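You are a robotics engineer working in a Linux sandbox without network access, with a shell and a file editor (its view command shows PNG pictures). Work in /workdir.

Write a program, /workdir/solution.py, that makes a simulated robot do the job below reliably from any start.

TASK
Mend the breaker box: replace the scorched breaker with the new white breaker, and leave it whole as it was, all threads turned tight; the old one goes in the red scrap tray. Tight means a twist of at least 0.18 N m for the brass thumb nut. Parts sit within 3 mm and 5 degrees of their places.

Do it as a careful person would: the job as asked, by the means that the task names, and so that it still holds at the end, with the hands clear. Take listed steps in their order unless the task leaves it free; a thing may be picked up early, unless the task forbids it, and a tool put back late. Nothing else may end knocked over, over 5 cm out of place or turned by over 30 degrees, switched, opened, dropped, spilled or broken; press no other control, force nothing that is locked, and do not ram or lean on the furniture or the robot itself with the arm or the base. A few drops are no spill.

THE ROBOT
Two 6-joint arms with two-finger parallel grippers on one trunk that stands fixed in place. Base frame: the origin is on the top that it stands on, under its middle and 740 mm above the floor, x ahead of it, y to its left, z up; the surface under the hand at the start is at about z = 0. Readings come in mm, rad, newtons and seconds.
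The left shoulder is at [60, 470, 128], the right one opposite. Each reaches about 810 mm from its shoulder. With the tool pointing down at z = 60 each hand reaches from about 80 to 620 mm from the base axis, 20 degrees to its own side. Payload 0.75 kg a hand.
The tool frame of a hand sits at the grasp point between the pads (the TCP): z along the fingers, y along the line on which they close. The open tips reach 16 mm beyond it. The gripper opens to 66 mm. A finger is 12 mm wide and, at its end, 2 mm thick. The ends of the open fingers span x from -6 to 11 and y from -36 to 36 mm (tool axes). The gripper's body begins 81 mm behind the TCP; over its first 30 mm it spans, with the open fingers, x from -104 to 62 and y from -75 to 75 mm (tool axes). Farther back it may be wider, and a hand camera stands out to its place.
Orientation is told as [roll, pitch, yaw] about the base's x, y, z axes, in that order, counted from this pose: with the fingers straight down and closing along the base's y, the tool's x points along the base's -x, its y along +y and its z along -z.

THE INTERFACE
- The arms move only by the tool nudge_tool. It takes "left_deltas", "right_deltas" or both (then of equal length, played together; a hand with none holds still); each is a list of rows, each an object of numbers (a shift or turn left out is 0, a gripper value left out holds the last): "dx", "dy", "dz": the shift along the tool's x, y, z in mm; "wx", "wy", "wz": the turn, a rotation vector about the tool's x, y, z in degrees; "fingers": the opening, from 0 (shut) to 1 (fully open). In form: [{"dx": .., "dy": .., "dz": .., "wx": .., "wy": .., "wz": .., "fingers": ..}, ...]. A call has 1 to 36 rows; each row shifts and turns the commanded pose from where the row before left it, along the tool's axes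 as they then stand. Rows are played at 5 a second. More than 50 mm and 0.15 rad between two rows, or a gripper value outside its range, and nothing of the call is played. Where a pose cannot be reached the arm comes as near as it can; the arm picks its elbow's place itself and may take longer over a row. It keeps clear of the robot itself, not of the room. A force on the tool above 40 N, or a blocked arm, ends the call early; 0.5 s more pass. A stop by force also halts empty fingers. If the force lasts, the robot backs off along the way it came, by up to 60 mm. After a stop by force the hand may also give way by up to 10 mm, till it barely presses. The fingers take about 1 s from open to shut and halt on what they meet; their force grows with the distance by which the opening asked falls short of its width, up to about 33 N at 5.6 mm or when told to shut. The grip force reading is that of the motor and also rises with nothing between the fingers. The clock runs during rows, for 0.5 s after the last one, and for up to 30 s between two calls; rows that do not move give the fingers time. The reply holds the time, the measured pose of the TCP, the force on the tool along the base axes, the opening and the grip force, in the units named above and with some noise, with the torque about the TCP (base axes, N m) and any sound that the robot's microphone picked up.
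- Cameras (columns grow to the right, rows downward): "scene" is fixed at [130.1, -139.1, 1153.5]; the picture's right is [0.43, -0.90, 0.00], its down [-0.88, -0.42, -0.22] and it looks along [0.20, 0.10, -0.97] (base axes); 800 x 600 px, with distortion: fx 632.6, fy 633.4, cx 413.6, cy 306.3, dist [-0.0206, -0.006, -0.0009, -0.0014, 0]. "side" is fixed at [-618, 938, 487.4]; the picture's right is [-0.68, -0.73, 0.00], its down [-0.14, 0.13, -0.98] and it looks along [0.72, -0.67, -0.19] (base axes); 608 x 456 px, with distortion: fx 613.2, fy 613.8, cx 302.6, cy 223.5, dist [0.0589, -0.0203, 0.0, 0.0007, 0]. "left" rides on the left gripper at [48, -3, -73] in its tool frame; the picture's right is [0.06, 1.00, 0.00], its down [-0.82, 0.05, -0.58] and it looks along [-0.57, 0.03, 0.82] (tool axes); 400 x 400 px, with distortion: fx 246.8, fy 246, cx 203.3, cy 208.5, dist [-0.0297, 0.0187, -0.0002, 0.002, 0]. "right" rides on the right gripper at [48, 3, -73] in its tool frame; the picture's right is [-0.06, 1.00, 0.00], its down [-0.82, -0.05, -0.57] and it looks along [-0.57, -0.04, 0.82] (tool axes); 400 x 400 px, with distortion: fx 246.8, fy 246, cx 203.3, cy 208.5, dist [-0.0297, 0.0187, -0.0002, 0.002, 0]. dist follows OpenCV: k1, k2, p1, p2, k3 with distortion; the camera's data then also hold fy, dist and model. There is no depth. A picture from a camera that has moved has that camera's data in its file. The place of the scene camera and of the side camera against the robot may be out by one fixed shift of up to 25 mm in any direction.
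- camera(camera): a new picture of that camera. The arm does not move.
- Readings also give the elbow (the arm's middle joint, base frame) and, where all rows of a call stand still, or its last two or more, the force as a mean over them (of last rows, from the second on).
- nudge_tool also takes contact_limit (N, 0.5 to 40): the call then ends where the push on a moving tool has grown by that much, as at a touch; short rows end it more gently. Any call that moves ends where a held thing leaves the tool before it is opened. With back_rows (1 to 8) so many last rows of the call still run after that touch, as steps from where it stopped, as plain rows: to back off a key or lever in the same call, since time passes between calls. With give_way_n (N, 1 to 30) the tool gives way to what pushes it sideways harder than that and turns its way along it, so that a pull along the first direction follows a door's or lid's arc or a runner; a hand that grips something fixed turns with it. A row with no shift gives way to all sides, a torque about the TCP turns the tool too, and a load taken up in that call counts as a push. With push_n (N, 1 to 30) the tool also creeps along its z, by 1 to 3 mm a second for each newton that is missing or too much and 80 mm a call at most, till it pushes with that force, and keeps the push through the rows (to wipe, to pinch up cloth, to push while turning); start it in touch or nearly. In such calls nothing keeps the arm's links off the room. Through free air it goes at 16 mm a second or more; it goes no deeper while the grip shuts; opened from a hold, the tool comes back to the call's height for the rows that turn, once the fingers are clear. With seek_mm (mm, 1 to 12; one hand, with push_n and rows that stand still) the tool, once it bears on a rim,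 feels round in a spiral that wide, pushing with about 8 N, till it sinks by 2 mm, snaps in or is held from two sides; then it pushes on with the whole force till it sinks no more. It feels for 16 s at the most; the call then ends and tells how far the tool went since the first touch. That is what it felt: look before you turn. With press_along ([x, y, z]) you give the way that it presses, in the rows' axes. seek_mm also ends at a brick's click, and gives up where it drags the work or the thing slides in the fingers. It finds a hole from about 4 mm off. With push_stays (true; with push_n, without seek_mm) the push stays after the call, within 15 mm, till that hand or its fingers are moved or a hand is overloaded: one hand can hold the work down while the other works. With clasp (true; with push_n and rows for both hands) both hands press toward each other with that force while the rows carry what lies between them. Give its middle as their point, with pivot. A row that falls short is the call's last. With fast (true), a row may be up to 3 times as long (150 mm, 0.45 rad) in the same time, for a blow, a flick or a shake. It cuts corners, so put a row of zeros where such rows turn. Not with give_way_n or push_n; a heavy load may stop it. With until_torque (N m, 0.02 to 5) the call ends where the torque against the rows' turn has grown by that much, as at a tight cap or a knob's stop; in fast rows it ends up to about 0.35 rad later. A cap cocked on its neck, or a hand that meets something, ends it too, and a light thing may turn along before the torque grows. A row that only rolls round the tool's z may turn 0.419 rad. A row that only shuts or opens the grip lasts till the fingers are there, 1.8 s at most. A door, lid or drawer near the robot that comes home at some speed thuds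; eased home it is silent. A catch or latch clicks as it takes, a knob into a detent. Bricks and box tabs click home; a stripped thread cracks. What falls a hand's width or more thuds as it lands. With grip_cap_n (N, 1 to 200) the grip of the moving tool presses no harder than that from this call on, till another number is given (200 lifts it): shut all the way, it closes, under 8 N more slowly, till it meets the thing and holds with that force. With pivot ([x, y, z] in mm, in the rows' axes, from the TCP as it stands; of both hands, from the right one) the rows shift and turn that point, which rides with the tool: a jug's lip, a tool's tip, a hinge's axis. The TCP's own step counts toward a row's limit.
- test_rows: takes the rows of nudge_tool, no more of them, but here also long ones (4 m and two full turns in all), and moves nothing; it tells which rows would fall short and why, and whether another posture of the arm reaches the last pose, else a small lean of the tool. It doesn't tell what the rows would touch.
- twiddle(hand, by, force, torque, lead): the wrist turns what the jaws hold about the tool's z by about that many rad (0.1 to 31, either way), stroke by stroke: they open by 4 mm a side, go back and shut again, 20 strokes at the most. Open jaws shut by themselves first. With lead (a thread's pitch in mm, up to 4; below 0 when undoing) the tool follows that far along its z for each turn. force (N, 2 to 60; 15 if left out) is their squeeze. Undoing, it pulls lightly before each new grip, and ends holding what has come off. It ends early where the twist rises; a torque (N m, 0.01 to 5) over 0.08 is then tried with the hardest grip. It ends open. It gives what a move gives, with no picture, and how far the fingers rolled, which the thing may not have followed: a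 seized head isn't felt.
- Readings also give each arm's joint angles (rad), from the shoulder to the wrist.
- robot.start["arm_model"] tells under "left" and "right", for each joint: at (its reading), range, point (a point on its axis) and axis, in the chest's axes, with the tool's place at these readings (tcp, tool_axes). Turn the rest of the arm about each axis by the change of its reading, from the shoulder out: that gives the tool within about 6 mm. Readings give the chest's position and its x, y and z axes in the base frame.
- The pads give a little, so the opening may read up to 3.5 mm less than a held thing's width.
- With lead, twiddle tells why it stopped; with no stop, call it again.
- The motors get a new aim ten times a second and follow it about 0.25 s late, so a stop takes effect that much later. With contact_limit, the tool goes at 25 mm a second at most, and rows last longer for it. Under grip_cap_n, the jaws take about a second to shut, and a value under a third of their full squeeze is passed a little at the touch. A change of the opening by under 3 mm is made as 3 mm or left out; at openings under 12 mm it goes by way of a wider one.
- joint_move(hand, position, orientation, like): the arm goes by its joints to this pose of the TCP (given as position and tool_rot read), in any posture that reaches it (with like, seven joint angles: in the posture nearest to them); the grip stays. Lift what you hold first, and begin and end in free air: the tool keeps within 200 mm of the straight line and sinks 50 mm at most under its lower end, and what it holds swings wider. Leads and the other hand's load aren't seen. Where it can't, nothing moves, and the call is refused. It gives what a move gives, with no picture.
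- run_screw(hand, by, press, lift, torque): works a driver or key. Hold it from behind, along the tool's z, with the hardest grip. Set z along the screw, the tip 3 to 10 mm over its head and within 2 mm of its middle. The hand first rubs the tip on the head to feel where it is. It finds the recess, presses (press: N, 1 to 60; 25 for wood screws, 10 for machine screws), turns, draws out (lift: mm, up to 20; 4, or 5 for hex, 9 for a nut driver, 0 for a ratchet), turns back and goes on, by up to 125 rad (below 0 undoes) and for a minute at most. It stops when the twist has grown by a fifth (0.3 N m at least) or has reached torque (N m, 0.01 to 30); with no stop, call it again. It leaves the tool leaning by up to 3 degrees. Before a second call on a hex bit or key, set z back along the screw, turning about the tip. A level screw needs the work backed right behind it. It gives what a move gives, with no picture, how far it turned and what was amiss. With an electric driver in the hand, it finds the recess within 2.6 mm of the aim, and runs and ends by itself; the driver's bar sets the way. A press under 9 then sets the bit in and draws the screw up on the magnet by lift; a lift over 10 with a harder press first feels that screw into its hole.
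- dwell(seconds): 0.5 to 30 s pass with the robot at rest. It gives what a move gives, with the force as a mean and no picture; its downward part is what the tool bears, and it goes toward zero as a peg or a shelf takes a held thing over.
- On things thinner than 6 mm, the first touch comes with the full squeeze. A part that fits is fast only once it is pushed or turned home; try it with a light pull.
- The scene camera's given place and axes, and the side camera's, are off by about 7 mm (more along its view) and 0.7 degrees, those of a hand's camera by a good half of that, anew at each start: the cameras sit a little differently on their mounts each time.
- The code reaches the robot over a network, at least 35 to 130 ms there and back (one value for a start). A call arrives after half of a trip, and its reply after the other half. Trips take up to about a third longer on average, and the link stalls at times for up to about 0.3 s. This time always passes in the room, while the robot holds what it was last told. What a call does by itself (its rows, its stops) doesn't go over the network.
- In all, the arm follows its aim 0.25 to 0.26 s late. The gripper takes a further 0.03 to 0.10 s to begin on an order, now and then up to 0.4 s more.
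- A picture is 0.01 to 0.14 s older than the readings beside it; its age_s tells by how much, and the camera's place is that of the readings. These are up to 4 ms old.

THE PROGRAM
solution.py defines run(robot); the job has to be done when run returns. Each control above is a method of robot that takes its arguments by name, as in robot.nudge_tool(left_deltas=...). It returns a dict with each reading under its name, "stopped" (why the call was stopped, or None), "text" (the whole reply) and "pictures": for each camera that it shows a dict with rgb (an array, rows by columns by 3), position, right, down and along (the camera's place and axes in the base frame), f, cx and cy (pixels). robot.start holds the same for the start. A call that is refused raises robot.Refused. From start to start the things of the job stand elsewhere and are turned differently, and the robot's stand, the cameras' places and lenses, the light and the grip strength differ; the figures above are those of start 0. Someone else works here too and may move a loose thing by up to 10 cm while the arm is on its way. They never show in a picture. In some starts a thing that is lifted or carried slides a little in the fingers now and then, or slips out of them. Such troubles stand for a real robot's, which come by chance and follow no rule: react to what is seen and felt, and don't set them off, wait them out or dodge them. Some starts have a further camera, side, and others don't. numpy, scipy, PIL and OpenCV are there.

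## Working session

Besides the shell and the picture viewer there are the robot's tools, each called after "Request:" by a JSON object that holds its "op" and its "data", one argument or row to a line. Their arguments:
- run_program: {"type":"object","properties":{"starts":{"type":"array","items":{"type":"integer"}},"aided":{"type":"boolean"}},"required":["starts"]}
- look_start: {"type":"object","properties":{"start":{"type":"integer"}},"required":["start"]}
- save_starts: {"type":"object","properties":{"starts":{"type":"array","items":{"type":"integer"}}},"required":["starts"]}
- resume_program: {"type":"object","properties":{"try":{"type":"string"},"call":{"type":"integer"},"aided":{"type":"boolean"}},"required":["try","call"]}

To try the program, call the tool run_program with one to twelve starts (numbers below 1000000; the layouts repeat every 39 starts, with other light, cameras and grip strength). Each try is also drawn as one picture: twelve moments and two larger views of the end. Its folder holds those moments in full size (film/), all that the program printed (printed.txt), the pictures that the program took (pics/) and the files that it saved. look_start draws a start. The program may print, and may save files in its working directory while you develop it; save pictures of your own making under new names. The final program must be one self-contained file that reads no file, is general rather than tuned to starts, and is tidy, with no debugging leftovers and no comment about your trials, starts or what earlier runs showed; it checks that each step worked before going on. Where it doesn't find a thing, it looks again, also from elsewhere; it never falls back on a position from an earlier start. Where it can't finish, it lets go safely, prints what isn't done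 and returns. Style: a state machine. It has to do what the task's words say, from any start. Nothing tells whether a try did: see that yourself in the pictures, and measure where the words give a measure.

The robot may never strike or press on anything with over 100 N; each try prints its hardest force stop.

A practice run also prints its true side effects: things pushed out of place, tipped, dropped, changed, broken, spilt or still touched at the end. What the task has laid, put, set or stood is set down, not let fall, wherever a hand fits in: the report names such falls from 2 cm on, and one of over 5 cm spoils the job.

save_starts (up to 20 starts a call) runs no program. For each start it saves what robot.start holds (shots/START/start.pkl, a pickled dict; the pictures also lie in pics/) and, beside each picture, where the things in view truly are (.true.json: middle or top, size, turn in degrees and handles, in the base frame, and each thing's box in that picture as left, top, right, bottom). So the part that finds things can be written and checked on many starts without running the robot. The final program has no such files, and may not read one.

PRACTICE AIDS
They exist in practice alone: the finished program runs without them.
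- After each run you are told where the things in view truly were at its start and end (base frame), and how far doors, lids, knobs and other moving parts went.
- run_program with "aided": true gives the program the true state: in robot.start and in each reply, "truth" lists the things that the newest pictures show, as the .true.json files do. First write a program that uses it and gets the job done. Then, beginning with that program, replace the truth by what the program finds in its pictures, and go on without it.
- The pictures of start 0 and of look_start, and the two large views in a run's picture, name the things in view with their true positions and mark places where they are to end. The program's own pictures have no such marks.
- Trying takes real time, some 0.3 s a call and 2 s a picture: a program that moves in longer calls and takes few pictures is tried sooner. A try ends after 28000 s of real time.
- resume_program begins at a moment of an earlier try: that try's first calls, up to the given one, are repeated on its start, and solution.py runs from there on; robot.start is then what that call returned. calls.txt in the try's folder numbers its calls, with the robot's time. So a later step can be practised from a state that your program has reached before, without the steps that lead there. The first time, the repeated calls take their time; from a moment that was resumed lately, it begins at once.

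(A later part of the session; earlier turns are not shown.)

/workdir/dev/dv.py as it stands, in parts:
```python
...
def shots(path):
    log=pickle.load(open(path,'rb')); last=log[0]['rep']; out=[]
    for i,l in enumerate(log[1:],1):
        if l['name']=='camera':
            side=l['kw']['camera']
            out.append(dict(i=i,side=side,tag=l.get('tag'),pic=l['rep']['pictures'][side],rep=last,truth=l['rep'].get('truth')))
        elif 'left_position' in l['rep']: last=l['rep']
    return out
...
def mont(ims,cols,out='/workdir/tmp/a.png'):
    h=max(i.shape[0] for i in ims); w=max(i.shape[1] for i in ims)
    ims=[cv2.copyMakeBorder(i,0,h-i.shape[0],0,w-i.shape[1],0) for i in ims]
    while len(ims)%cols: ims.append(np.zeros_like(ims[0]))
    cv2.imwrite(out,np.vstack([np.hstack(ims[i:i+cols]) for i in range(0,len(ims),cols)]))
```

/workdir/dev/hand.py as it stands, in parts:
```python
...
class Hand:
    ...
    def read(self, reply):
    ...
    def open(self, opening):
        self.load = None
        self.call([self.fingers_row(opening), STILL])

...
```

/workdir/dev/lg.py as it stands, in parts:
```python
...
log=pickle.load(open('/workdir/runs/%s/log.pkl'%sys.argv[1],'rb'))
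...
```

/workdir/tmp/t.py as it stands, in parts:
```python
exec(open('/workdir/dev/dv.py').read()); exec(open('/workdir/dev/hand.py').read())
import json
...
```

```bash
cd /workdir; cat dev/parts.py dev/job0.py dev/xl.py dev/harness.py dev/rec.py dev/lg.py dev/dv.py
```

```text
# --------------------------------------------------------------------------
# The parts, in mm.  Box frame: origin on the table under the middle of the
# case, x toward the busbar, y along the row of breakers.
# --------------------------------------------------------------------------
GREY, WHITE, CREAM, SLATE = (190, 190, 190), (215, 215, 215), (215, 210, 175), (130, 130, 135)
RED, GREEN, BLUE, BLACK = (200, 55, 55), (55, 125, 60), (45, 80, 160), (50, 50, 50)
BROWN, WOOD, REDWOOD, BEAM = (95, 70, 45), (95, 55, 30), (135, 75, 50), (205, 170, 120)
BRASS, STEEL, ORANGE, TEAL = (190, 155, 45), (165, 165, 165), (190, 85, 35), (65, 115, 115)
BOARD = 12.0                                  # height of the teal board that the box stands on


def breaker(body, mark):
    blocks = [(-40, 40, -17.5, 17.5, 0, 43.8, body), (-22.3, 22.3, -17.5, 17.5, 43.8, 66.2, body),
              (-11.8, -4.1, -15, 15, 66.2, 72.6, mark)]
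    stripe = [] if mark == BLACK else [(16.1, 19.9, -16.2, 16.2, 66.2, 66.3, mark)]
    return Solid(blocks + stripe, [(31.2, y, 2.6, 43.8, 43.9, BLACK) for y in (-9, 9)])


SOLIDS = {
    "cover": Solid([(-72, -24, -102, 102, 27, 30, GREY), (24, 72, -102, 102, 27, 30, GREY),
                    (-24, 24, 55.5, 102, 27, 30, GREY), (-24, 24, -102, -55.5, 27, 30, GREY),
                    (-72, -70.5, -102, 102, 0, 27, GREY), (70.5, 72, -102, 102, 0, 27, GREY),
                    (-70.5, 70.5, 100.5, 102, 0, 27, GREY), (-70.5, 70.5, -102, -100.5, 0, 27, GREY),
                    (24.4, 50.4, -59.2, 59.2, 30, 45.2, GREY), (-54.3, -45.4, -24.2, 24.2, 30, 48, GREY)]),
    "nut": Solid(drums=[(0, 0, 12.5, 3.4, 15.9, BRASS), (0, 0, 7.4, 0, 3.4, BRASS)]),
    "old breaker": breaker(BROWN, BLACK),
    "new breaker": breaker(WHITE, BLUE),
    "busbar": Solid([(-6.3, 6.5, -52.9, 52.9, 8, 13, ORANGE), (-1.1, 6.45, -19.6, 19.6, 13, 27.2, ORANGE)]),
    "case": joined((Solid([(61.5, 69.8, -99.7, 99.7, 12, 41.6, REDWOOD), (-69.8, -61.5, -99.7, 99.7, 12, 41.6, REDWOOD),
                           (-61.5, 61.5, 91.2, 99.7, 12, 41.6, REDWOOD), (-61.5, 61.5, -99.7, -91.2, 12, 41.6, REDWOOD),
                           (-61.5, 61.5, -91.2, 91.2, 12, 19, WOOD),
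                           (-61, 61, 71.1, 91, 19, 68.6, BEAM), (-61, 61, -91, -71.1, 19, 68.6, BEAM)],
                          [(0, y, 2.1, 68.6, 90, STEEL) for y in (-81, 81)]), (0, 0, 0)),
                   (breaker(SLATE, RED), (0, 36, 20)), (breaker(CREAM, GREEN), (0, -36, 20))),
}
SOLIDS["left nut"] = SOLIDS["right nut"] = SOLIDS["nut"]
HOMES = {"cover": (0, 0, 43), "left nut": (0, 81, 73), "right nut": (0, -81, 73),
         "busbar": (31.2, 0, 56), "old breaker": (0, 0, 20), "new breaker": (0, 0, 20)}
BOARD_EDGE = Solid([(0, 60, -120, 120, 0, BOARD, TEAL)])
TABLE = (190, 170, 140)
GRASPS={'cover':(hand_pose(-49.85,-2,50.5,90),26,200),'busbar':(hand_pose(6,0,33.5,0),52,200),'old breaker':(hand_pose(0,3,65,90),58,200),'new breaker':(hand_pose(0,3,65,90),58,200),
        'left nut':(hand_pose(0,0,22,-90),36,20),'right nut':(hand_pose(0,0,22,0),36,20)}
TRUE={'cover':'grey breaker cover','busbar':'orange busbar','old breaker':'scorched breaker','new breaker':'new white breaker','left nut':'brass thumb nut','right nut':'brass thumb nut'}
class Job:
    def __init__(self, robot):
        self.robot=robot
        self.hands={s:Hand(robot,s) for s in('left','right')}
        self.box=BOX; self.fitted={'cover','left nut','right nut','old breaker','busbar'}; self.places={}
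    def tr(self,name): return truth(self.robot,TRUE[name])
    def solid(self):
        return joined((SOLIDS['case'],(0,0,0)),*[(SOLIDS[n],HOMES[n]) for n in sorted(self.fitted)])
    def home(self,name): return self.box@pose(HOMES[name])
    def see_load(self,H,v):
        if not H.load: return []
        f=fit(v,SOLIDS[H.load],H.pose@H.grasp,spread((2,.7,2),(1.5,4,1.5)),[(self.solid(),self.box)],pivot=H.pose)
        print('  load %.2f %d'%(f.share,f.count),tw(inv(H.pose)@f.pose@inv(H.grasp)),f.error[:3],np.degrees(f.error[3:]))
        if f.share>.35: H.grasp=inv(H.pose)@f.pose
        return [(SOLIDS[H.load],H.pose@H.grasp)]
    def fix(self,H,wide=False,quiet=False):
        v=H.look(); others=self.see_load(H,v); S=self.solid()
        f=align(v,S,self.box,others=others) if wide else fit(v,S,self.box,spread(3,1.5),others,pivot=H.pose)
        if f.share>.4:
            G=self.box@inv(f.pose); H.correct(G@H.pose); v.camera=G@v.camera
        if not quiet or f.share<.5: print('  fix %.2f %d'%(f.share,f.count),H.shift,np.degrees(turn_vector(H.tilt)))
        return v
    def spot(self,H,name,wide=False):
        v=H.look(); T=self.places[name]; big=name in('cover','new breaker'); t=3 if big else .4
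        doubt=spread((6,6,3),(t,8 if name=='busbar' else t,6))
        f=align(v,SOLIDS[name],T,30,doubt=doubt) if wide else fit(v,SOLIDS[name],T,doubt)
        print('  spot %.2f %d'%(f.share,f.count),tw(inv(T)@f.pose))
        if big:
            self.places[name]=levelled(f.pose,T[2,3]); H.correct(self.places[name]@inv(f.pose)@H.pose)
        else: self.places[name]=f.pose
    def rest(self,H):
        s=1 if H.side=='left' else -1
        H.swing(hand_pose(310,s*440,290,0))
    def setup(self):
        for H in self.hands.values(): self.rest(H)
        for H in self.hands.values(): print(H.find_camera(),H.mount[:3,3],H.width_offset)
        self.robot.camera(camera='scene')
        return 'left_off'
    def settle(self,H,*a,**k):
        n=len(self.robot.log); ok=H.settle(*a,**k); print('  settle',ok,len(self.robot.log)-n,H.miss(a[0],k.get('point',(0,0,0)))*[1,1,1,57.3,57.3,57.3])
    def reach_in(self,H,name,T):
        g,opening,force=GRASPS[name]; G=T@g
        H.swing(shifted(G,dz=65),opening=opening,rest=1); self.fix(H,True)
        H.move(shifted(G,dz=28)); self.fix(H); self.settle(H,shifted(G,dz=24),.8,4,.8)
        H.move(G,step=6); self.settle(H,G,.8,1.5,.8)
    def take_out(self,H,name,lift):
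        self.reach_in(H,name,self.home(name)); self.fix(H); H.shut(GRASPS[name][2]); show(H,'shut')
        self.fitted.discard(name); H.load,H.grasp=name,inv(H.pose)@self.home(name)
        T=H.pose; H.move(shifted(T,dz=20),step=3,free=False); show(H,'up'); H.move(shifted(T,dz=lift),step=8); show(H,'up'); self.fix(H)
    def lower(self,H,T,push=2):
        G=T@inv(H.grasp); H.move(shifted(G,dz=20),step=20); self.settle(H,shifted(G,dz=15),1.5,4,1); H.move(shifted(G,dz=4),step=5); H.call([STILL]*6,push_n=push); show(H,'down')
    def put(self,H,name,T):
        self.places[name]=levelled(H.pose@H.grasp,T[2,3]); H.open(GRASPS[name][1]); H.look(); H.move(shifted(H.pose,dz=25),step=10); H.look(); print(self.tr(name)); H.move(H.within_reach(shifted(H.pose,dz=160-H.pose[2,3])))
    def stroke(self,H,G,start,by,force):
        H.call([H.fingers_row(34)]+H.roll_rows(start-H.wrist))
        H.settle(G@hand_pose(0,0,0,H.yaw-yaw_of(G)),1,2,1.2)
        H.call(H.relax_rows()+[H.fingers_row(0)]+H.roll_rows(by),grip_cap_n=force)
    def nut_off(self,side):
        H=self.hands[side]; s=1 if side=='left' else -1; name=side+' nut'; B=self.box
        H.swing(B@hand_pose(0,s*100,160,-s*90),opening=34,rest=1); self.fix(H,True)
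        H.move(B@hand_pose(0,s*81,118,-s*90)); self.fix(H); self.settle(H,B@hand_pose(0,s*81,114,-s*90),.8,4,.8)
        H.move(B@hand_pose(0,s*81,95.5,-s*90),step=5)
        self.fitted.discard(name)
        for k in range(7): self.stroke(H,B@flat(0,s*81,95+k*.9),162,-324,20)
        H.call([H.fingers_row(34)]+H.roll_rows(s*35+60-H.wrist)); self.fix(H)
        self.settle(H,B@hand_pose(0,s*81,101,H.yaw),.7,1.5,.8)
        H.shut(20); H.call(H.roll_rows(-60)); T=H.pose; H.load,H.grasp=name,inv(T)@shifted(self.home(name),dz=6)
        H.move(shifted(T,dz=30),step=3,free=False); self.fix(H)
        T=B@flat(0,165,12) if s>0 else flat(150,-55,0); yaw=-90 if s>0 else 0
        H.move(hand_pose(T[0,3],T[1,3],135,yaw)); T=levelled(H.pose@H.grasp,T[2,3]); self.lower(H,T); self.fix(H); self.put(H,name,T)
    def left_off(self):
        self.nut_off('left'); self.rest(self.hands['left']); return 'right_off'
    def right_off(self):
        self.nut_off('right'); return 'cover_off'
    def cover_off(self):
        H=self.hands['right']; self.take_out(H,'cover',62); T=flat(105,-195,0)
        H.move(shifted(T@inv(H.grasp),dz=105),step=20); self.lower(H,T); self.put(H,'cover',T)
        return 'bus_off'
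    def bus_off(self):
        H=self.hands['right']; self.take_out(H,'busbar',50); T=self.box@flat(-125-6.5-3,50,0)
        H.move(shifted(T@inv(H.grasp),dz=105),step=25); self.fix(H,True); H.move(shifted(T@inv(H.grasp),dz=25),step=20); v=self.fix(H)
        E=self.box@flat(-125,50,0); f=fit(v,BOARD_EDGE,E,spread((4,.01,.3),(.1,.01,1)),[(SOLIDS['busbar'],H.pose@H.grasp)],TABLE); print('edge',f.share,f.count,tw(inv(E)@f.pose))
        T=levelled(f.pose,0)@flat(-6.5-3,0,0); self.lower(H,T,1); self.fix(H); print(tw(inv(T)@H.pose@H.grasp))
        H.move(H.pose@pose((-3,0,0)),step=1,free=False); self.fix(H); print(tw(inv(T)@H.pose@H.grasp)); self.put(H,'busbar',T)
        return 'old_off'
    def old_off(self):
        H=self.hands['right']; self.take_out(H,'old breaker',82); T=flat(428,-365,16)
        H.move(shifted(T@inv(H.grasp),dz=86),step=25); self.lower(H,T); self.put(H,'old breaker',T)
        return 'new_take'
    def pick(self,H,name):
        g,opening,force=GRASPS[name]
        H.swing(shifted(self.places[name]@g,dz=max(70,165-(self.places[name]@g)[2,3])),opening=opening,rest=1)
        H.move(shifted(self.places[name]@g,dz=60),rest=1)
        if name not in('cover','new breaker'): self.fix(H,True)
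        self.spot(H,name,True)
        H.move(shifted(self.places[name]@g,dz=30)); self.spot(H,name); G=self.places[name]@g; self.settle(H,shifted(G,dz=26),.8,4,.8)
        H.move(G,step=6); self.spot(H,name); G=self.places[name]@g; self.settle(H,G,.8,1.5,.8)
        T=H.pose; H.shut(force); show(H,'shut'); H.load,H.grasp=name,inv(T)@self.places[name]
        H.move(shifted(H.pose,dz=20),step=6); self.see_load(H,H.look()); print(self.tr(name))
    def new_take(self):
        H=self.hands['right']; (x,y,z),yaw,_=self.tr('new breaker')[0]; self.places['new breaker']=flat(x,y,12,yaw+90)
        self.pick(H,'new breaker'); H.move(H.within_reach(shifted(H.pose,dz=175-H.pose[2,3])))
        return 'new_in'
    def hover(self,H,name,height,across=.5):
        def goal(h): return shifted(self.home(name),dz=h)@inv(H.grasp)
        H.move(goal(height+12),step=25,rest=1); self.fix(H,True)
        H.move(goal(height+4),step=5); self.fix(H)
        self.settle(H,goal(height),across,2.5,.5,point=H.grasp[:3,3]); self.fix(H)
        self.settle(H,goal(height),across,2.5,.5,point=H.grasp[:3,3])
    def sink(self,H,name,heights,across=.5):
        for h in heights:
            G=shifted(self.home(name),dz=h)@inv(H.grasp); H.adjust(G,spread((across,across,2),.5),H.grasp[:3,3],free=False)
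            print(h,tw(inv(self.home(name))@H.pose@H.grasp),H.force,extra(H.reply) or '')
    def press(self,H,name,forces,rows=8):
        for n in forces:
            H.call([STILL]*rows,push_n=n); print('push',n,tw(inv(self.home(name))@H.pose@H.grasp),H.force,extra(H.reply) or ''); self.fix(H); print(tw(inv(self.home(name))@H.pose@H.grasp),self.tr(name))
    def leave(self,H,name):
        H.open(GRASPS[name][1]); self.fitted.add(name); H.move(shifted(H.pose,dz=25),step=8); self.fix(H); print(self.tr(name)); H.move(shifted(H.pose,dz=160-H.pose[2,3]))
    def new_in(self):
        H=self.hands['right']; name='new breaker'; self.hover(H,name,77)
        self.sink(H,name,(72,67,62,56,48,40,30,20,12,6)); self.fix(H); self.press(H,name,(4,8,14,20)); self.leave(H,name)
        return 'bus_take'
    def bus_take(self):
        H=self.hands['right']; self.pick(H,'busbar'); H.move(shifted(H.pose,dz=150-H.pose[2,3])); return 'bus_in'
    def bus_in(self):
        H=self.hands['right']; name='busbar'; H.move(shifted(self.home(name),dz=60)@inv(H.grasp)); self.hover(H,name,13)
        self.sink(H,name,(10,7,4)); self.fix(H); self.press(H,name,(4,8,14,20)); self.leave(H,name)
        return 'cover_take'
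    def cover_take(self):
        H=self.hands['right']; self.pick(H,'cover'); H.move(shifted(H.pose,dz=160-H.pose[2,3])); return 'cover_in'
    def cover_in(self):
        H=self.hands['right']; name='cover'; H.move(shifted(self.home(name),dz=66)@inv(H.grasp),step=20); self.hover(H,name,30)
        self.sink(H,name,(26,22,18,14,9,4)); self.fix(H); self.press(H,name,(3,)); self.leave(H,name)
        return 'right_take'
    def right_take(self):
        H=self.hands['right']; self.pick(H,'right nut'); H.move(shifted(H.pose,dz=140-H.pose[2,3])); return 'right_in'
    def right_in(self):
        H=self.hands['right']; name='right nut'; H.move(self.box@hand_pose(0,-81,140,90)); H.grasp=H.grasp@flat(0,0,0,-yaw_of(inv(self.box)@H.pose@H.grasp))
        self.hover(H,name,22,.4)
        self.sink(H,name,(19,16,13,10),.4); self.fix(H); self.press(H,name,(2,))
        return None
# dev: experiment layer
import pickle
np.set_printoptions(precision=1,suppress=True,linewidth=200)
BOX=flat(318,-45,0)
def align(view,solid,T,reach=45,ground=None,others=(),doubt=spread(10,4)):
    C=view.camera; G=[C@pose(axes=turn((0,0,math.radians(a))))@inv(C)@T for a in(-4,0,4)]
    best=Fit(T)
    for sc,Tg,c,d in search(view,solid,G,reach,others,ground,keep=2):
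        a,b=unit(view.rays([c,c+d])); Tg=pose(C[:3,3])@pose(axes=turn(np.cross(a,b)))@pose(-C[:3,3])@Tg
        f=fit(view,solid,Tg,doubt,others,ground,reaches=(10,8,5,3,2,2))
        if f.share>best.share: best=f
    return best
def extra(rep): return {k:v for k,v in rep.items() if v is not None and not k.startswith(('left_','right_','chest','right joints','left joints','text','pictures','truth','hardest','stops so','time_s'))}
def tw(T): v=to_twist(T); return np.r_[v[:3],np.degrees(v[3:])]
def show(H,tag=''):
    T=H.pose; print(tag,T[:3,3],np.degrees(Rotation.from_matrix(T[:3,:3]@TOOL_DOWN).as_euler('xyz')),'f',H.force,'tq',H.twist,'w %.1f'%H.width,extra(H.reply) or '')
def truth(robot,name,k=None):
    for l in robot.log[::-1]:
        t=[x for x in l['rep'].get('truth',[]) if x['name']==name]
        if t: return [(x['centre'],x['yaw'],x['tilt']) for x in t]
JL=[]
_learn=Hand.learn_play
_follow=Hand.follow
def _f(self,way,*a,**k):
    g=self.going.copy(); b=self.angles.copy(); _follow(self,way,*a,**k)
    if len(way)==1 and k.get('free',True): JL.append((self.side,g,way[0]-b,self.angles-b,(self.lag[1]-self.lag[-1])/2))
Hand.follow=_f
def run(robot):
    robot=Rec(robot)
    try: main(robot)
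    finally: robot.save(); pickle.dump(JL,open('joints.pkl','wb'))
import base64,copy
def snapshot(job):
    d={k:v for k,v in job.__dict__.items() if k not in('robot','hands') and not k.startswith('_')}
    hs={s:{k:v for k,v in H.__dict__.items() if k not in('robot','arm','reply')} for s,H in job.hands.items()}
    return pickle.dumps((d,hs))
def main(robot):
    base=0; state=FIRST
    if RESUME:
        state,base,blob,model=pickle.loads(base64.b64decode(RESUME)); state=THEN or state
        robot.start={**model,**robot.start}
    job=Job(robot); model={k:v for k,v in robot.start.items() if k not in('pictures','truth','text')}
    if RESUME:
        d,hs=pickle.loads(blob); job.__dict__.update(d)
        for s,H in job.hands.items():
            H.__dict__.update(hs[s]); H.reply=robot.start
    marks=[]
    try:
        while state:
            n=base+len(robot.log)-1; marks.append((state,n,snapshot(job),model)); print('==',state,n)
            state=getattr(job,state)()
    finally:
        marks.append(('end',base+len(robot.log)-1,snapshot(job),model)); pickle.dump(marks,open('marks.pkl','wb'))
class Rec:
    """dev only: records every call"""
    def __init__(s, robot):
        s._r=robot; s.start=robot.start; s.Refused=robot.Refused; s.log=[dict(name='start',kw={},rep=robot.start)]; s.tag=''
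    def __getattr__(s, n):
        f=getattr(s._r,n)
        def g(**kw):
            rep=f(**kw); s.log.append(dict(name=n,kw=kw,rep=rep,tag=s.tag)); return rep
        return g
    def save(s):
        pickle.dump(s.log,open('log.pkl','wb'))
import pickle,sys,numpy as np
np.set_printoptions(precision=1,suppress=True,linewidth=220)
log=pickle.load(open('/workdir/runs/%s/log.pkl'%sys.argv[1],'rb'))
for i in range(int(sys.argv[2]),min(int(sys.argv[3]),len(log))):
    l=log[i]; r=l['rep']
    if l['name']=='camera': print(i,'cam',l['kw']['camera']); continue
    if l['name']!='nudge_tool': print(i,l['name'],l['kw']); continue
    s='left' if 'left_deltas' in l['kw'] else 'right'; d=l['kw'][s+'_deltas']
    print(i,s[0],len(d),np.array([sum(x.get(k,0) for x in d) for k in('dx','dy','dz','wx','wy','wz')]),[round(x['fingers']*66) for x in d if 'fingers' in x] or '',{k:v for k,v in l['kw'].items() if 'deltas' not in k} or '','->',r[s+'_position'],np.degrees(r[s+'_tool_rot']),'F',r[s+'_contact_force'],'tz',r[s+'_wrist_torque'][2],'w',r[s+'_grip_width'],r['time_s'],r['stopped'] or '',
      {k:v for k,v in r.items() if not k.startswith(('left_','right_','chest','text','pictures','truth','stop','time','hardest'))} or '')
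# dev helpers
import sys,pickle,os,glob,time
for _f in ('head','geom','vis'): exec(open(f'/workdir/dev/{_f}.py').read())
np.set_printoptions(precision=2,suppress=True,linewidth=200)
def rd(rep,side): return pose(rep[side+'_position'],Rotation.from_euler('xyz',rep[side+'_tool_rot']).as_matrix()@TOOL_DOWN)
def shots(path):
    log=pickle.load(open(path,'rb')); last=log[0]['rep']; out=[]
    for i,l in enumerate(log[1:],1):
        if l['name']=='camera':
            side=l['kw']['camera']
            out.append(dict(i=i,side=side,tag=l.get('tag'),pic=l['rep']['pictures'][side],rep=last,truth=l['rep'].get('truth')))
        elif 'left_position' in l['rep']: last=l['rep']
    return out
def draw(view,items,sc=2,rot=True,txt=''):
    im=(255*(view.rgb[...,::-1]/255.)**.7).astype(np.uint8); im=cv2.resize(im,None,fx=sc,fy=sc,interpolation=cv2.INTER_CUBIC)
    for k,(solid,T) in enumerate(items):
        o=Outline(view,solid,T,[x for j,x in enumerate(items) if j!=k])
        if len(o.points)==0: continue
        px,n,off,w=o.edges(view,T,2); ok=((np.abs(off)<.9)&(w>.1)).any(1)
        for u,g in zip(px,ok): cv2.circle(im,tuple(int(round(((v+.5)*sc-.5)*16)) for v in u),16,(0,255,0) if g else (255,0,255),-1,cv2.LINE_AA,4)
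    if rot and im.shape[0]==im.shape[1]: im=cv2.rotate(im,cv2.ROTATE_180)
    cv2.putText(im,txt,(4,16),0,.5,(0,255,255),1); return im
def mont(ims,cols,out='/workdir/tmp/a.png'):
    h=max(i.shape[0] for i in ims); w=max(i.shape[1] for i in ims)
    ims=[cv2.copyMakeBorder(i,0,h-i.shape[0],0,w-i.shape[1],0) for i in ims]
    while len(ims)%cols: ims.append(np.zeros_like(ims[0]))
    cv2.imwrite(out,np.vstack([np.hstack(ims[i:i+cols]) for i in range(0,len(ims),cols)]))
```

```bash
cd /workdir; ls runs/012_start2; cat runs/012_start2/printed.txt | cut -c1-220; python3 dev/lg.py 012_start2 72 115 | cut -c1-330
```

```text
calls.txt
film
film.png
joints.pkl
log.pkl
marks.pkl
pics
printed.txt
solution.py
== setup 0
True [ 46.6  -4.8 -71.2] 0.21299565033186127
True [ 46.8   1.6 -65.5] 0.10909403997609991
== left_off 21
  fix 0.79 916 [ 3.9 -0.  -1. ] [ 2.4 -3.  -1.6]
  fix 0.78 756 [ 2.9  0.  -2.1] [ 2.6 -2.9 -2. ]
  settle True 1 [-0.5  0.6  0.3  0.3 -0.2 -0.3]
  fix 0.74 177 [ 3.2  0.  -2.1] [ 2.3 -3.2 -2.4]
  settle True 8 [-0.4 -0.2  0.1  0.1  0.   0.2]
  load 0.65 35 [-1.4 -0.2  1.4 -0.3 -1.4  0. ] [0.5 0.3 0.5] [1.1 1.8 1.5]
  fix 0.79 646 [ 4.  -0.1 -2.1] [ 2.5 -3.1 -2.2]
  settle True 1 [ 0.8  0.9 -1.   0.4  0.1  0.2]
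down [320.  121.1  33.7] [ -0.3   1.6 -89.5] f [-1.1  1.2  6. ] tq 0.01 w 25.3 
  load 0.80 43 [ 0.1 -0.1  0.3 -0.3 -0.9  0. ] [0.4 0.3 0.4] [1.1 1.1 1.5]
  fix 1.00 53 [ 4.  -3.6 -5.6] [ 1.8 -3.4 -2.6]
[([318.0, 122.0, 20.0], 78.0, 0), ([318.0, -126.0, 81.0], -90.0, 0)]
== right_off 72
  fix 0.74 711 [ 2.4 -1.8 -1.1] [-1.4 -1.3 -2.3]
  fix 0.81 718 [ 2.2 -1.8 -1.4] [-1.5 -1.2 -2.1]
  settle True 2 [ 0.1 -0.5  1.1  0.   0.1 -0.2]
  fix 0.78 157 [ 1.8 -1.9 -1.5] [-1.2 -1.3 -2. ]
  settle False 10 [-0.6  0.   0.4 -1.1  0.7 -0. ]
  load 0.75 38 [-0.7  0.1  1.4  0.2 -3.9  0. ] [0.3 0.2 0.5] [1.  0.9 1.5]
  fix 0.74 543 [ 2.5 -1.7 -1.3] [-1.3 -1.1 -2. ]
Traceback (most recent call last):
  File "solution.py", line 734, in run
    try: main(robot)
         ~~~~^^^^^^^
  File "solution.py", line 755, in main
    state=getattr(job,state)()
  File "solution.py", line 836, in right_off
    self.nut_off('right'); return 'cover_off'
    ~~~~~~~~~~~~^^^^^^^^^
  File "solution.py", line 832, in nut_off
    H.move(hand_pose(T[0,3],T[1,3],135,yaw)); T=levelled(H.pose@H.grasp,T[2,3]); self.lower(H,T); self.fix(H); self.put(H,name,T)
    ~~~~~~^^^^^^^^^^^^^^^^^^^^^^^^^^^^^^^^^^
  File "solution.py", line 536, in move
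    self.follow(self.way_to(goal, step), **options)
    ~~~~~~~~~~~^^^^^^^^^^^^^^^^^^^^^^^^^^^^^^^^^^^^
  File "solution.py", line 729, in _f
    g=self.going.copy(); b=self.angles.copy(); _follow(self,way,*a,**k)
                                               ~~~~~~~^^^^^^^^^^^^^^^^^
  File "solution.py", line 515, in follow
    raise Trouble("the %s hand was stopped: %s" % (self.side, stop))
<run_path>.Trouble: the right hand was stopped: stopped in row 13 (right hand): the held thing left the tool; the commanded pose is now the measured one
72 l 14 [ 261.3  212.7 -128.7    0.5   -0.8  -90.7]   -> [308.8, 448.1, 296.6] [-2.   3.3  2.6] F [7.5, -1.2, 4.2] tz 0.0 w 35.7 116.7  {"left joints allow a turn about the tool's z of": [3.142, -2.793]}
73 r 15 [-224.8  225.1  135.6   -0.2    0.8  -90.1] [34]  -> [315.9, -142.1, 155.0] [ 0.3  0.5 90.2] F [-5.8, -8.3, -1.7] tz -0.01 w 33.4 120.2  {"right joints allow a turn about the tool's z of": [3.665, -2.269]}
74 cam right
75 r 2 [-14.7   2.7  40.5  -1.7  -1.3  -2. ]   -> [316.7, -125.3, 120.1] [ 1.1 -1.1 92. ] F [1.6, 0.6, 4.1] tz 0.01 w 33.4 122.1  {"right joints allow a turn about the tool's z of": [3.665, -2.269]}
76 cam right
77 r 1 [-0.9  0.3  4.   0.1 -0.6 -0. ]   -> [316.9, -123.4, 116.3] [ 1.1 -1.6 92.2] F [0.8, 2.1, 4.1] tz 0.01 w 33.4 123.1  {"right joints allow a turn about the tool's z of": [3.665, -2.269]}
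78 r 1 [ 0.2  0.6  0.5 -0.1  0.   0. ]   -> [315.7, -123.7, 114.3] [ 1.1 -1.5 92.3] F [1.4, 2.0, 3.4] tz 0.03 w 33.4 123.9  {"right joints allow a turn about the tool's z of": [3.665, -2.269]}
79 r 4 [ 1.8 -2.  19.2 -0.1  0.   0.5]   -> [315.2, -123.4, 96.4] [ 1.3 -1.8 92. ] F [0.7, 2.2, 5.0] tz 0.03 w 33.4 125.2  {"right joints allow a turn about the tool's z of": [3.665, -2.269]}
80 r 10 [  0.    0.    0.    0.    0.  202.2] [34]  -> [314.2, -125.1, 92.1] [  -2.1    0.8 -110.2] F [-1.8, -3.6, 0.1] tz -0.01 w 33.4 127.8  {"right joints allow a turn about the tool's z of": [0.175, -5.76]}
81 r 1 [ 3.3  1.2 -6.6 -0.2  0.3  0.5]   -> [315.3, -123.9, 97.1] [  -2.     0.7 -110.6] F [-5.4, -7.9, -1.6] tz -0.02 w 33.4 128.6  {"right joints allow a turn about the tool's z of": [0.175, -5.76]}
82 r 16 [  -1.2   -1.7   -1.8    0.1    0.3 -324.1] [0] {'grip_cap_n': 20} -> [316.0, -124.3, 98.0] [  -2.1   -0.6 -147.8] F [-0.3, -1.6, -0.1] tz -0.08 w 25.1 132.7  {"right joints allow a turn about the tool's z of": [5.76, -0.175]}
83 r 15 [  0.    0.    0.    0.    0.  322.5] [34]  -> [315.6, -123.6, 98.0] [  -1.9    0.9 -108.6] F [2.4, 3.3, 0.4] tz 0.04 w 33.8 136.5  {"right joints allow a turn about the tool's z of": [0.175, -5.76]}
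84 r 16 [   0.4    0.1   -0.9   -0.1    0.2 -324.4] [0] {'grip_cap_n': 20} -> [317.0, -123.6, 98.9] [  -2.2    0.  -145.5] F [2.4, 1.3, -0.3] tz 0.0 w 25.1 140.7  {"right joints allow a turn about the tool's z of": [5.76, -0.175]}
85 r 15 [  0.    0.    0.    0.    0.  324.8] [34]  -> [315.8, -123.6, 99.1] [  -1.9    1.2 -109.2] F [3.6, 4.3, 0.4] tz 0.02 w 34.2 144.4  {"right joints allow a turn about the tool's z of": [0.175, -5.76]}
86 r 16 [   0.1    0.1   -1.1   -0.     0.3 -324.3] [0] {'grip_cap_n': 20} -> [316.7, -123.7, 99.7] [  -2.3    0.1 -146.2] F [2.4, 4.1, 2.0] tz 0.01 w 25.1 148.8  {"right joints allow a turn about the tool's z of": [5.76, -0.175]}
87 r 15 [  0.    0.    0.    0.    0.  324.2] [34]  -> [315.9, -123.6, 99.8] [  -1.9    1.4 -109.4] F [-0.9, -0.4, -1.1] tz -0.01 w 34.2 152.5  {"right joints allow a turn about the tool's z of": [0.175, -5.76]}
88 r 16 [   0.1    0.1   -0.7   -0.     0.2 -323.9] [0] {'grip_cap_n': 20} -> [316.4, -124.0, 100.4] [  -2.5    0.  -146.6] F [-0.2, 0.3, -0.3] tz -0.07 w 25.1 156.7  {"right joints allow a turn about the tool's z of": [5.76, -0.175]}
89 r 15 [  0.    0.    0.    0.    0.  323.9] [34]  -> [316.4, -123.1, 100.4] [  -1.8    1.7 -109.4] F [0.4, 0.7, -1.2] tz -0.01 w 34.2 160.5  {"right joints allow a turn about the tool's z of": [0.175, -5.76]}
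90 r 1 [-1.2  0.  -0.  -0.  -0.3 -0. ]   -> [316.1, -123.5, 100.4] [  -1.9    1.6 -109.6] F [3.6, 4.9, 0.5] tz 0.01 w 34.2 161.2  {"right joints allow a turn about the tool's z of": [0.175, -5.76]}
91 r 16 [   1.     0.2   -0.6   -0.     0.5 -323.8] [0] {'grip_cap_n': 20} -> [316.4, -123.9, 100.8] [  -2.5    0.2 -146.7] F [2.7, 5.1, 1.4] tz -0.06 w 25.1 165.7  {"right joints allow a turn about the tool's z of": [5.76, -0.175]}
92 r 15 [  0.    0.    0.    0.    0.  323.7] [34]  -> [316.1, -124.2, 100.8] [  -1.9    1.6 -109.4] F [0.6, 0.3, -1.1] tz -0.04 w 34.2 169.4  {"right joints allow a turn about the tool's z of": [0.175, -5.76]}
93 r 16 [  -0.6    0.2   -0.4    0.    -0.  -323.9] [0] {'grip_cap_n': 20} -> [316.3, -124.0, 101.3] [  -2.6    0.4 -146.5] F [3.4, 4.0, 0.4] tz -0.04 w 25.1 173.6  {"right joints allow a turn about the tool's z of": [5.76, -0.175]}
94 r 15 [  0.    0.    0.    0.    0.  323.9] [34]  -> [315.9, -124.7, 101.6] [  -1.8    1.6 -109.4] F [2.5, 3.6, 0.7] tz -0.01 w 34.2 177.4  {"right joints allow a turn about the tool's z of": [0.175, -5.76]}
95 r 16 [  -0.5   -0.1   -0.8   -0.1   -0.  -324. ] [0] {'grip_cap_n': 20} -> [315.4, -124.2, 102.1] [  -2.4    0.3 -146.3] F [1.3, 2.8, -0.1] tz -0.03 w 25.1 181.8  {"right joints allow a turn about the tool's z of": [5.76, -0.175]}
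96 r 9 [  0.   0.   0.   0.   0. 187.] [34]  -> [315.5, -124.2, 102.0] [ 2.4 -0.1 28. ] F [1.7, 2.2, -0.6] tz -0.03 w 34.2 184.3  {"right joints allow a turn about the tool's z of": [2.618, -3.491]}
97 cam right
98 r 1 [-0.5 -1.1 -0.   0.3 -0.1 -0.1]   -> [315.7, -123.9, 102.0] [ 2.5 -0.2 27.6] F [5.2, 7.4, 0.7] tz 0.01 w 34.2 185.2  {"right joints allow a turn about the tool's z of": [2.618, -3.491]}
99 r 1 [-0.2 -0.5 -0.   0.2 -0.1 -0.5]   -> [316.4, -125.8, 102.0] [ 2.  -0.2 27.6] F [-0.5, -0.3, -1.2] tz -0.02 w 34.2 185.9  {"right joints allow a turn about the tool's z of": [2.618, -3.491]}
100 r 1 [-1.2  1.8 -0.  -0.5 -0.3 -0.4]   -> [317.0, -123.6, 102.1] [ 2.4 -0.6 28.1] F [2.0, 3.1, 0.2] tz 0.0 w 34.2 186.7  {"right joints allow a turn about the tool's z of": [2.618, -3.316]}
101 r 1 [ 2.6 -0.9 -0.   0.3  0.7  0. ]   -> [315.5, -125.1, 102.1] [ 2.2  0.  28.1] F [0.6, 0.0, -2.0] tz -0.03 w 34.2 187.5  {"right joints allow a turn about the tool's z of": [2.618, -3.316]}
102 r 1 [-1.7  0.7 -0.  -0.2 -0.5  0. ]   -> [315.0, -124.7, 102.2] [ 2.4  0.  28.1] F [-0.3, 0.1, 0.0] tz 0.02 w 34.2 188.2  {"right joints allow a turn about the tool's z of": [2.618, -3.316]}
103 r 1 [-1.  -0.4 -0.   0.1 -0.3  0.6]   -> [316.8, -123.0, 102.2] [ 2.6 -0.7 27.8] F [4.0, 6.4, 2.3] tz -0.03 w 34.2 189.0  {"right joints allow a turn about the tool's z of": [2.618, -3.491]}
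104 r 1 [ 1.4 -0.8 -0.   0.2  0.4 -0.6]   -> [316.7, -123.3, 102.2] [ 2.6 -0.6 28.2] F [3.7, 5.4, -0.4] tz -0.03 w 34.2 189.8  {"right joints allow a turn about the tool's z of": [2.618, -3.316]}
105 r 1 [ 1.2 -0.5 -0.   0.1  0.3  0.4]   -> [315.2, -125.2, 102.0] [ 2.3  0.  27.9] F [-0.8, 0.8, -1.3] tz -0.02 w 34.2 190.6  {"right joints allow a turn about the tool's z of": [2.618, -3.491]}
106 r 1 [-1.9  0.8 -0.  -0.2 -0.6  0. ]   -> [315.4, -125.4, 102.1] [ 2.3  0.  27.9] F [-1.1, -1.3, -0.3] tz -0.01 w 34.2 191.3  {"right joints allow a turn about the tool's z of": [2.618, -3.491]}
107 r 1 [-1.2  0.5 -0.  -0.2 -0.3  0. ]   -> [316.8, -124.1, 102.1] [ 2.4 -0.5 28. ] F [1.2, 0.5, 0.5] tz -0.01 w 34.2 192.1  {"right joints allow a turn about the tool's z of": [2.618, -3.491]}
108 r 3 [ 1.3 -0.3 -0.5  0.1  0.2 -0.2] [0] {'grip_cap_n': 20} -> [316.9, -124.2, 102.2] [ 2.3 -0.6 28. ] F [-1.2, -0.6, -0.4] tz 0.0 w 25.1 194.0  {"right joints allow a turn about the tool's z of": [2.618, -3.491]}
109 r 3 [  0.   0.   0.   0.   0. -60.]   -> [316.0, -123.2, 102.2] [ 0.7 -2.4 87.5] F [0.8, 1.8, 0.1] tz -0.06 w 25.1 195.2  {"right joints allow a turn about the tool's z of": [3.665, -2.443]}
110 r 11 [ -2.7  -1.3 -38.    0.8  -0.7   0.7]   -> [315.9, -125.5, 130.7] [ 0.5 -2.2 87.5] F [0.5, -0.1, -5.7] tz -0.03 w 25.1 198.0  {"right joints allow a turn about the tool's z of": [3.665, -2.443]}
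111 cam right
112 r 16 [ 57.2 162.7   9.8   0.1   3.   85.3]   -> [190.2, -73.4, 133.2] [ 0.8 -0.1 23.9] F [-0.1, 0.3, 0.1] tz 0.0 w 0.0 201.7 stopped in row 13 (right hand): the held thing left the tool; the commanded pose is now the measured one {"right joints allow a turn about the tool's z of": [2.094, -3.84]}
```

View /workdir/start0/pics/000_scene.png

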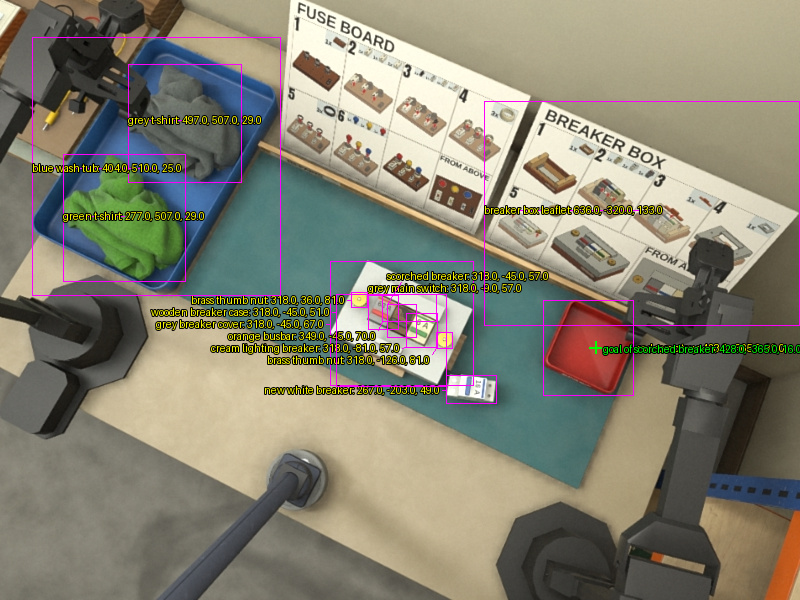

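```bash
cd /workdir; cat > tmp/v1.py <<'E'
exec(open('/workdir/dev/dv.py').read())
S=shots('/workdir/runs/012_start2/log.pkl')
ims=[]
for s in S:
    if s['i']>40 and s['side']!='scene':
        im=cv2.resize(s['pic']['rgb'][...,::-1],None,fx=1.2,fy=1.2); im=cv2.rotate(im,cv2.ROTATE_180); cv2.putText(im,str(s['i']),(4,16),0,.6,(0,255,255),1); ims.append(im)
print(len(ims))
mont(ims[-9:],3)
E
python3 tmp/v1.py; python3 dev/lg.py 012_start2 40 72 | cut -c1-230
```

```text
9
40 l 16 [   0.6   -0.7   -0.6   -0.     0.2 -324.6] [0] {'grip_cap_n': 20} -> [315.3, 35.5, 101.0] [  3.7   1.7 105.6] F [-1.7, 1.7, -0.3] tz -0.03 w 25.1 70.3  {"left joints allow a turn about the tool's z of": [5.76, -0.175]}
41 l 15 [  0.    0.    0.    0.    0.  324.7] [34]  -> [315.6, 35.4, 101.0] [  4.1  -0.8 141.7] F [-0.5, 0.7, 0.3] tz -0.02 w 34.2 74.1  {"left joints allow a turn about the tool's z of": [0.175, -5.76]}
42 l 16 [   0.2    0.9   -1.    -0.2    0.1 -324.2] [0] {'grip_cap_n': 20} -> [315.5, 35.2, 101.7] [  3.7   1.8 105.3] F [-0.8, 2.1, 0.6] tz -0.01 w 25.1 78.2  {"left joints allow a turn about the tool's z of": [5.76, -0.175]}
43 l 15 [  0.    0.    0.    0.    0.  324.4] [34]  -> [315.9, 34.7, 101.6] [  4.1  -0.6 141.8] F [0.9, -0.8, 0.5] tz 0.0 w 34.2 82.0  {"left joints allow a turn about the tool's z of": [0.175, -5.76]}
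44 l 1 [-1.1 -0.4 -0.   0.1 -0.3 -0. ]   -> [315.5, 34.6, 101.6] [  4.2  -0.5 141.2] F [1.9, -2.6, 1.2] tz 0.07 w 34.2 82.8  {"left joints allow a turn about the tool's z of": [0.175, -5.76]}
45 l 1 [-1.1 -1.3 -0.   0.4 -0.3 -0.6]   -> [314.6, 36.6, 101.3] [  3.9  -1.1 141.5] F [-0.8, 2.4, -0.7] tz 0.02 w 34.2 83.5  {"left joints allow a turn about the tool's z of": [0.175, -5.76]}
46 l 16 [   0.     1.1   -0.3   -0.2    0.2 -323.7] [0] {'grip_cap_n': 20} -> [314.3, 36.3, 102.0] [  3.8   1.4 105. ] F [0.9, -1.8, 1.9] tz 0.02 w 25.1 87.9  {"left joints allow a turn about the tool's z of": [5.76, -0.175]}
47 l 12 [  0.    0.    0.    0.    0.  257.1] [34]  -> [314.1, 36.7, 101.3] [   0.5   -4.1 -151.4] F [1.3, -2.2, -0.4] tz -0.03 w 34.2 91.0  {"left joints allow a turn about the tool's z of": [1.396, -4.712]}
48 cam left
49 l 1 [-0.1  2.7 -3.2 -0.6  0.   0. ]   -> [314.1, 36.7, 101.5] [   0.5   -4.1 -151.5] F [-2.1, 4.5, -1.9] tz -0.01 w 34.2 92.0  {"left joints allow a turn about the tool's z of": [1.396, -4.712]}
50 l 1 [-0.   0.8 -0.9 -0.2  0.   0. ]   -> [315.0, 35.1, 104.1] [   0.9   -4.1 -151.5] F [-5.3, 6.7, -4.3] tz 0.07 w 34.2 92.7  {"left joints allow a turn about the tool's z of": [1.396, -4.712]}
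51 l 1 [ 0.5 -2.3 -0.   0.7  0.2  0. ]   -> [314.8, 36.7, 104.1] [   0.4   -4.  -151.5] F [-4.4, 6.5, -3.4] tz 0.0 w 34.2 93.5  {"left joints allow a turn about the tool's z of": [1.396, -4.712]}
52 l 1 [-1.3  1.5 -0.  -0.4 -0.4 -0.1]   -> [315.0, 34.6, 104.8] [   1.    -4.2 -151.6] F [3.0, -5.8, 0.7] tz -0.02 w 34.2 94.3  {"left joints allow a turn about the tool's z of": [1.396, -4.712]}
53 l 1 [ 1.4 -4.5  5.   1.   0.3 -0.4]   -> [314.1, 36.8, 101.9] [   0.4   -4.1 -151.3] F [3.6, -6.4, 1.8] tz 0.01 w 34.2 95.1  {"left joints allow a turn about the tool's z of": [1.396, -4.712]}
54 l 1 [ 0.1  1.1 -0.  -0.3  0.   0. ]   -> [314.2, 37.8, 100.7] [   0.3   -4.  -151.3] F [1.3, -2.5, 1.4] tz 0.03 w 34.2 95.9  {"left joints allow a turn about the tool's z of": [1.396, -4.712]}
55 l 1 [-1.2  3.7 -4.2 -0.8 -0.3  0.4]   -> [314.5, 35.3, 103.0] [   0.8   -4.2 -151.3] F [-4.3, 6.7, -2.9] tz -0.03 w 34.2 96.7  {"left joints allow a turn about the tool's z of": [1.396, -4.712]}
56 l 1 [ 1.2 -1.4 -0.   0.4  0.4  0.1]   -> [315.2, 36.2, 103.0] [   0.7   -3.9 -151.6] F [-1.4, 2.7, -1.9] tz 0.01 w 34.2 97.4  {"left joints allow a turn about the tool's z of": [1.396, -4.712]}
57 l 3 [-0.3 -1.   1.3  0.2 -0.   0. ] [0] {'grip_cap_n': 20} -> [315.2, 36.2, 102.9] [   0.8   -3.9 -151.6] F [3.9, -6.9, 2.5] tz -0.01 w 25.1 99.0  {"left joints allow a turn about the tool's z of": [1.396, -4.712]}
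58 l 3 [  0.   0.   0.   0.   0. -60.]   -> [314.6, 36.5, 103.2] [ -3.2  -2.5 -92. ] F [-2.2, 3.7, -0.5] tz 0.02 w 25.1 100.2  {"left joints allow a turn about the tool's z of": [2.443, -3.665]}
59 l 10 [ -2.1  -1.9 -37.2  -0.3  -0.6   0.4]   -> [313.8, 37.6, 128.7] [ -3.6  -1.9 -92. ] F [0.9, -0.6, -6.4] tz -0.02 w 25.1 102.7  {"left joints allow a turn about the tool's z of": [2.443, -3.665]}
60 cam left
61 l 3 [86.2 -1.5 -3.4 -0.   0.2 -4.1]   -> [315.6, 121.5, 135.5] [ -3.4  -2.1 -87.8] F [7.3, -9.9, 0.8] tz -0.01 w 25.1 104.1  {"left joints allow a turn about the tool's z of": [2.269, -3.665]}
62 l 4 [ 0.5  1.9 86.8  1.   2.   0.4]   -> [313.6, 119.4, 59.4] [ -3.6  -1.5 -88.4] F [0.5, -1.6, 3.6] tz 0.01 w 25.1 105.5  {"left joints allow a turn about the tool's z of": [2.269, -3.665]}
63 l 1 [ 2.6  3.6  6.5 -0.   0.3 -0.8]   -> [314.9, 120.2, 53.6] [ -3.5  -1.5 -88. ] F [1.1, -1.2, 3.2] tz 0.0 w 25.1 106.3  {"left joints allow a turn about the tool's z of": [2.269, -3.665]}
64 l 3 [ 0.7  1.1 11.6  0.1  0.3 -0.2]   -> [315.6, 121.8, 40.9] [ -3.6  -0.7 -87.5] F [-1.0, 0.9, 2.5] tz 0.01 w 25.1 107.5  {"left joints allow a turn about the tool's z of": [2.269, -3.665]}
65 l 6 [0. 0. 0. 0. 0. 0.]  {'push_n': 2} -> [316.0, 121.2, 35.8] [ -3.5  -0.8 -87.4] F [-1.1, 1.2, 6.0] tz 0.01 w 25.1 109.2  {"left joints allow a turn about the tool's z of": [2.269, -3.665]}
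66 cam left
67 l 2 [0. 0. 0. 0. 0. 0.] [36]  -> [316.1, 121.4, 34.2] [ -3.5  -0.7 -87.4] F [0.7, -0.2, 4.2] tz 0.03 w 35.7 110.5  {"left joints allow a turn about the tool's z of": [2.269, -3.665]}
68 cam left
69 l 3 [ -1.8  -0.3 -29.7  -0.5  -0.5  -0.1]   -> [314.2, 124.1, 48.9] [ -4.2   0.2 -87.5] F [0.9, -0.4, -6.0] tz -0.05 w 35.7 111.8  {"left joints allow a turn about the tool's z of": [2.269, -3.665]}
70 cam left
71 l 4 [   2.9   -9.4 -113.8    0.3    0.4   -0.1]   -> [311.4, 126.4, 163.9] [ -4.6   0.3 -87.7] F [1.4, -0.6, -5.0] tz -0.04 w 35.7 113.2  {"left joints allow a turn about the tool's z of": [2.443, -3.665]}
```

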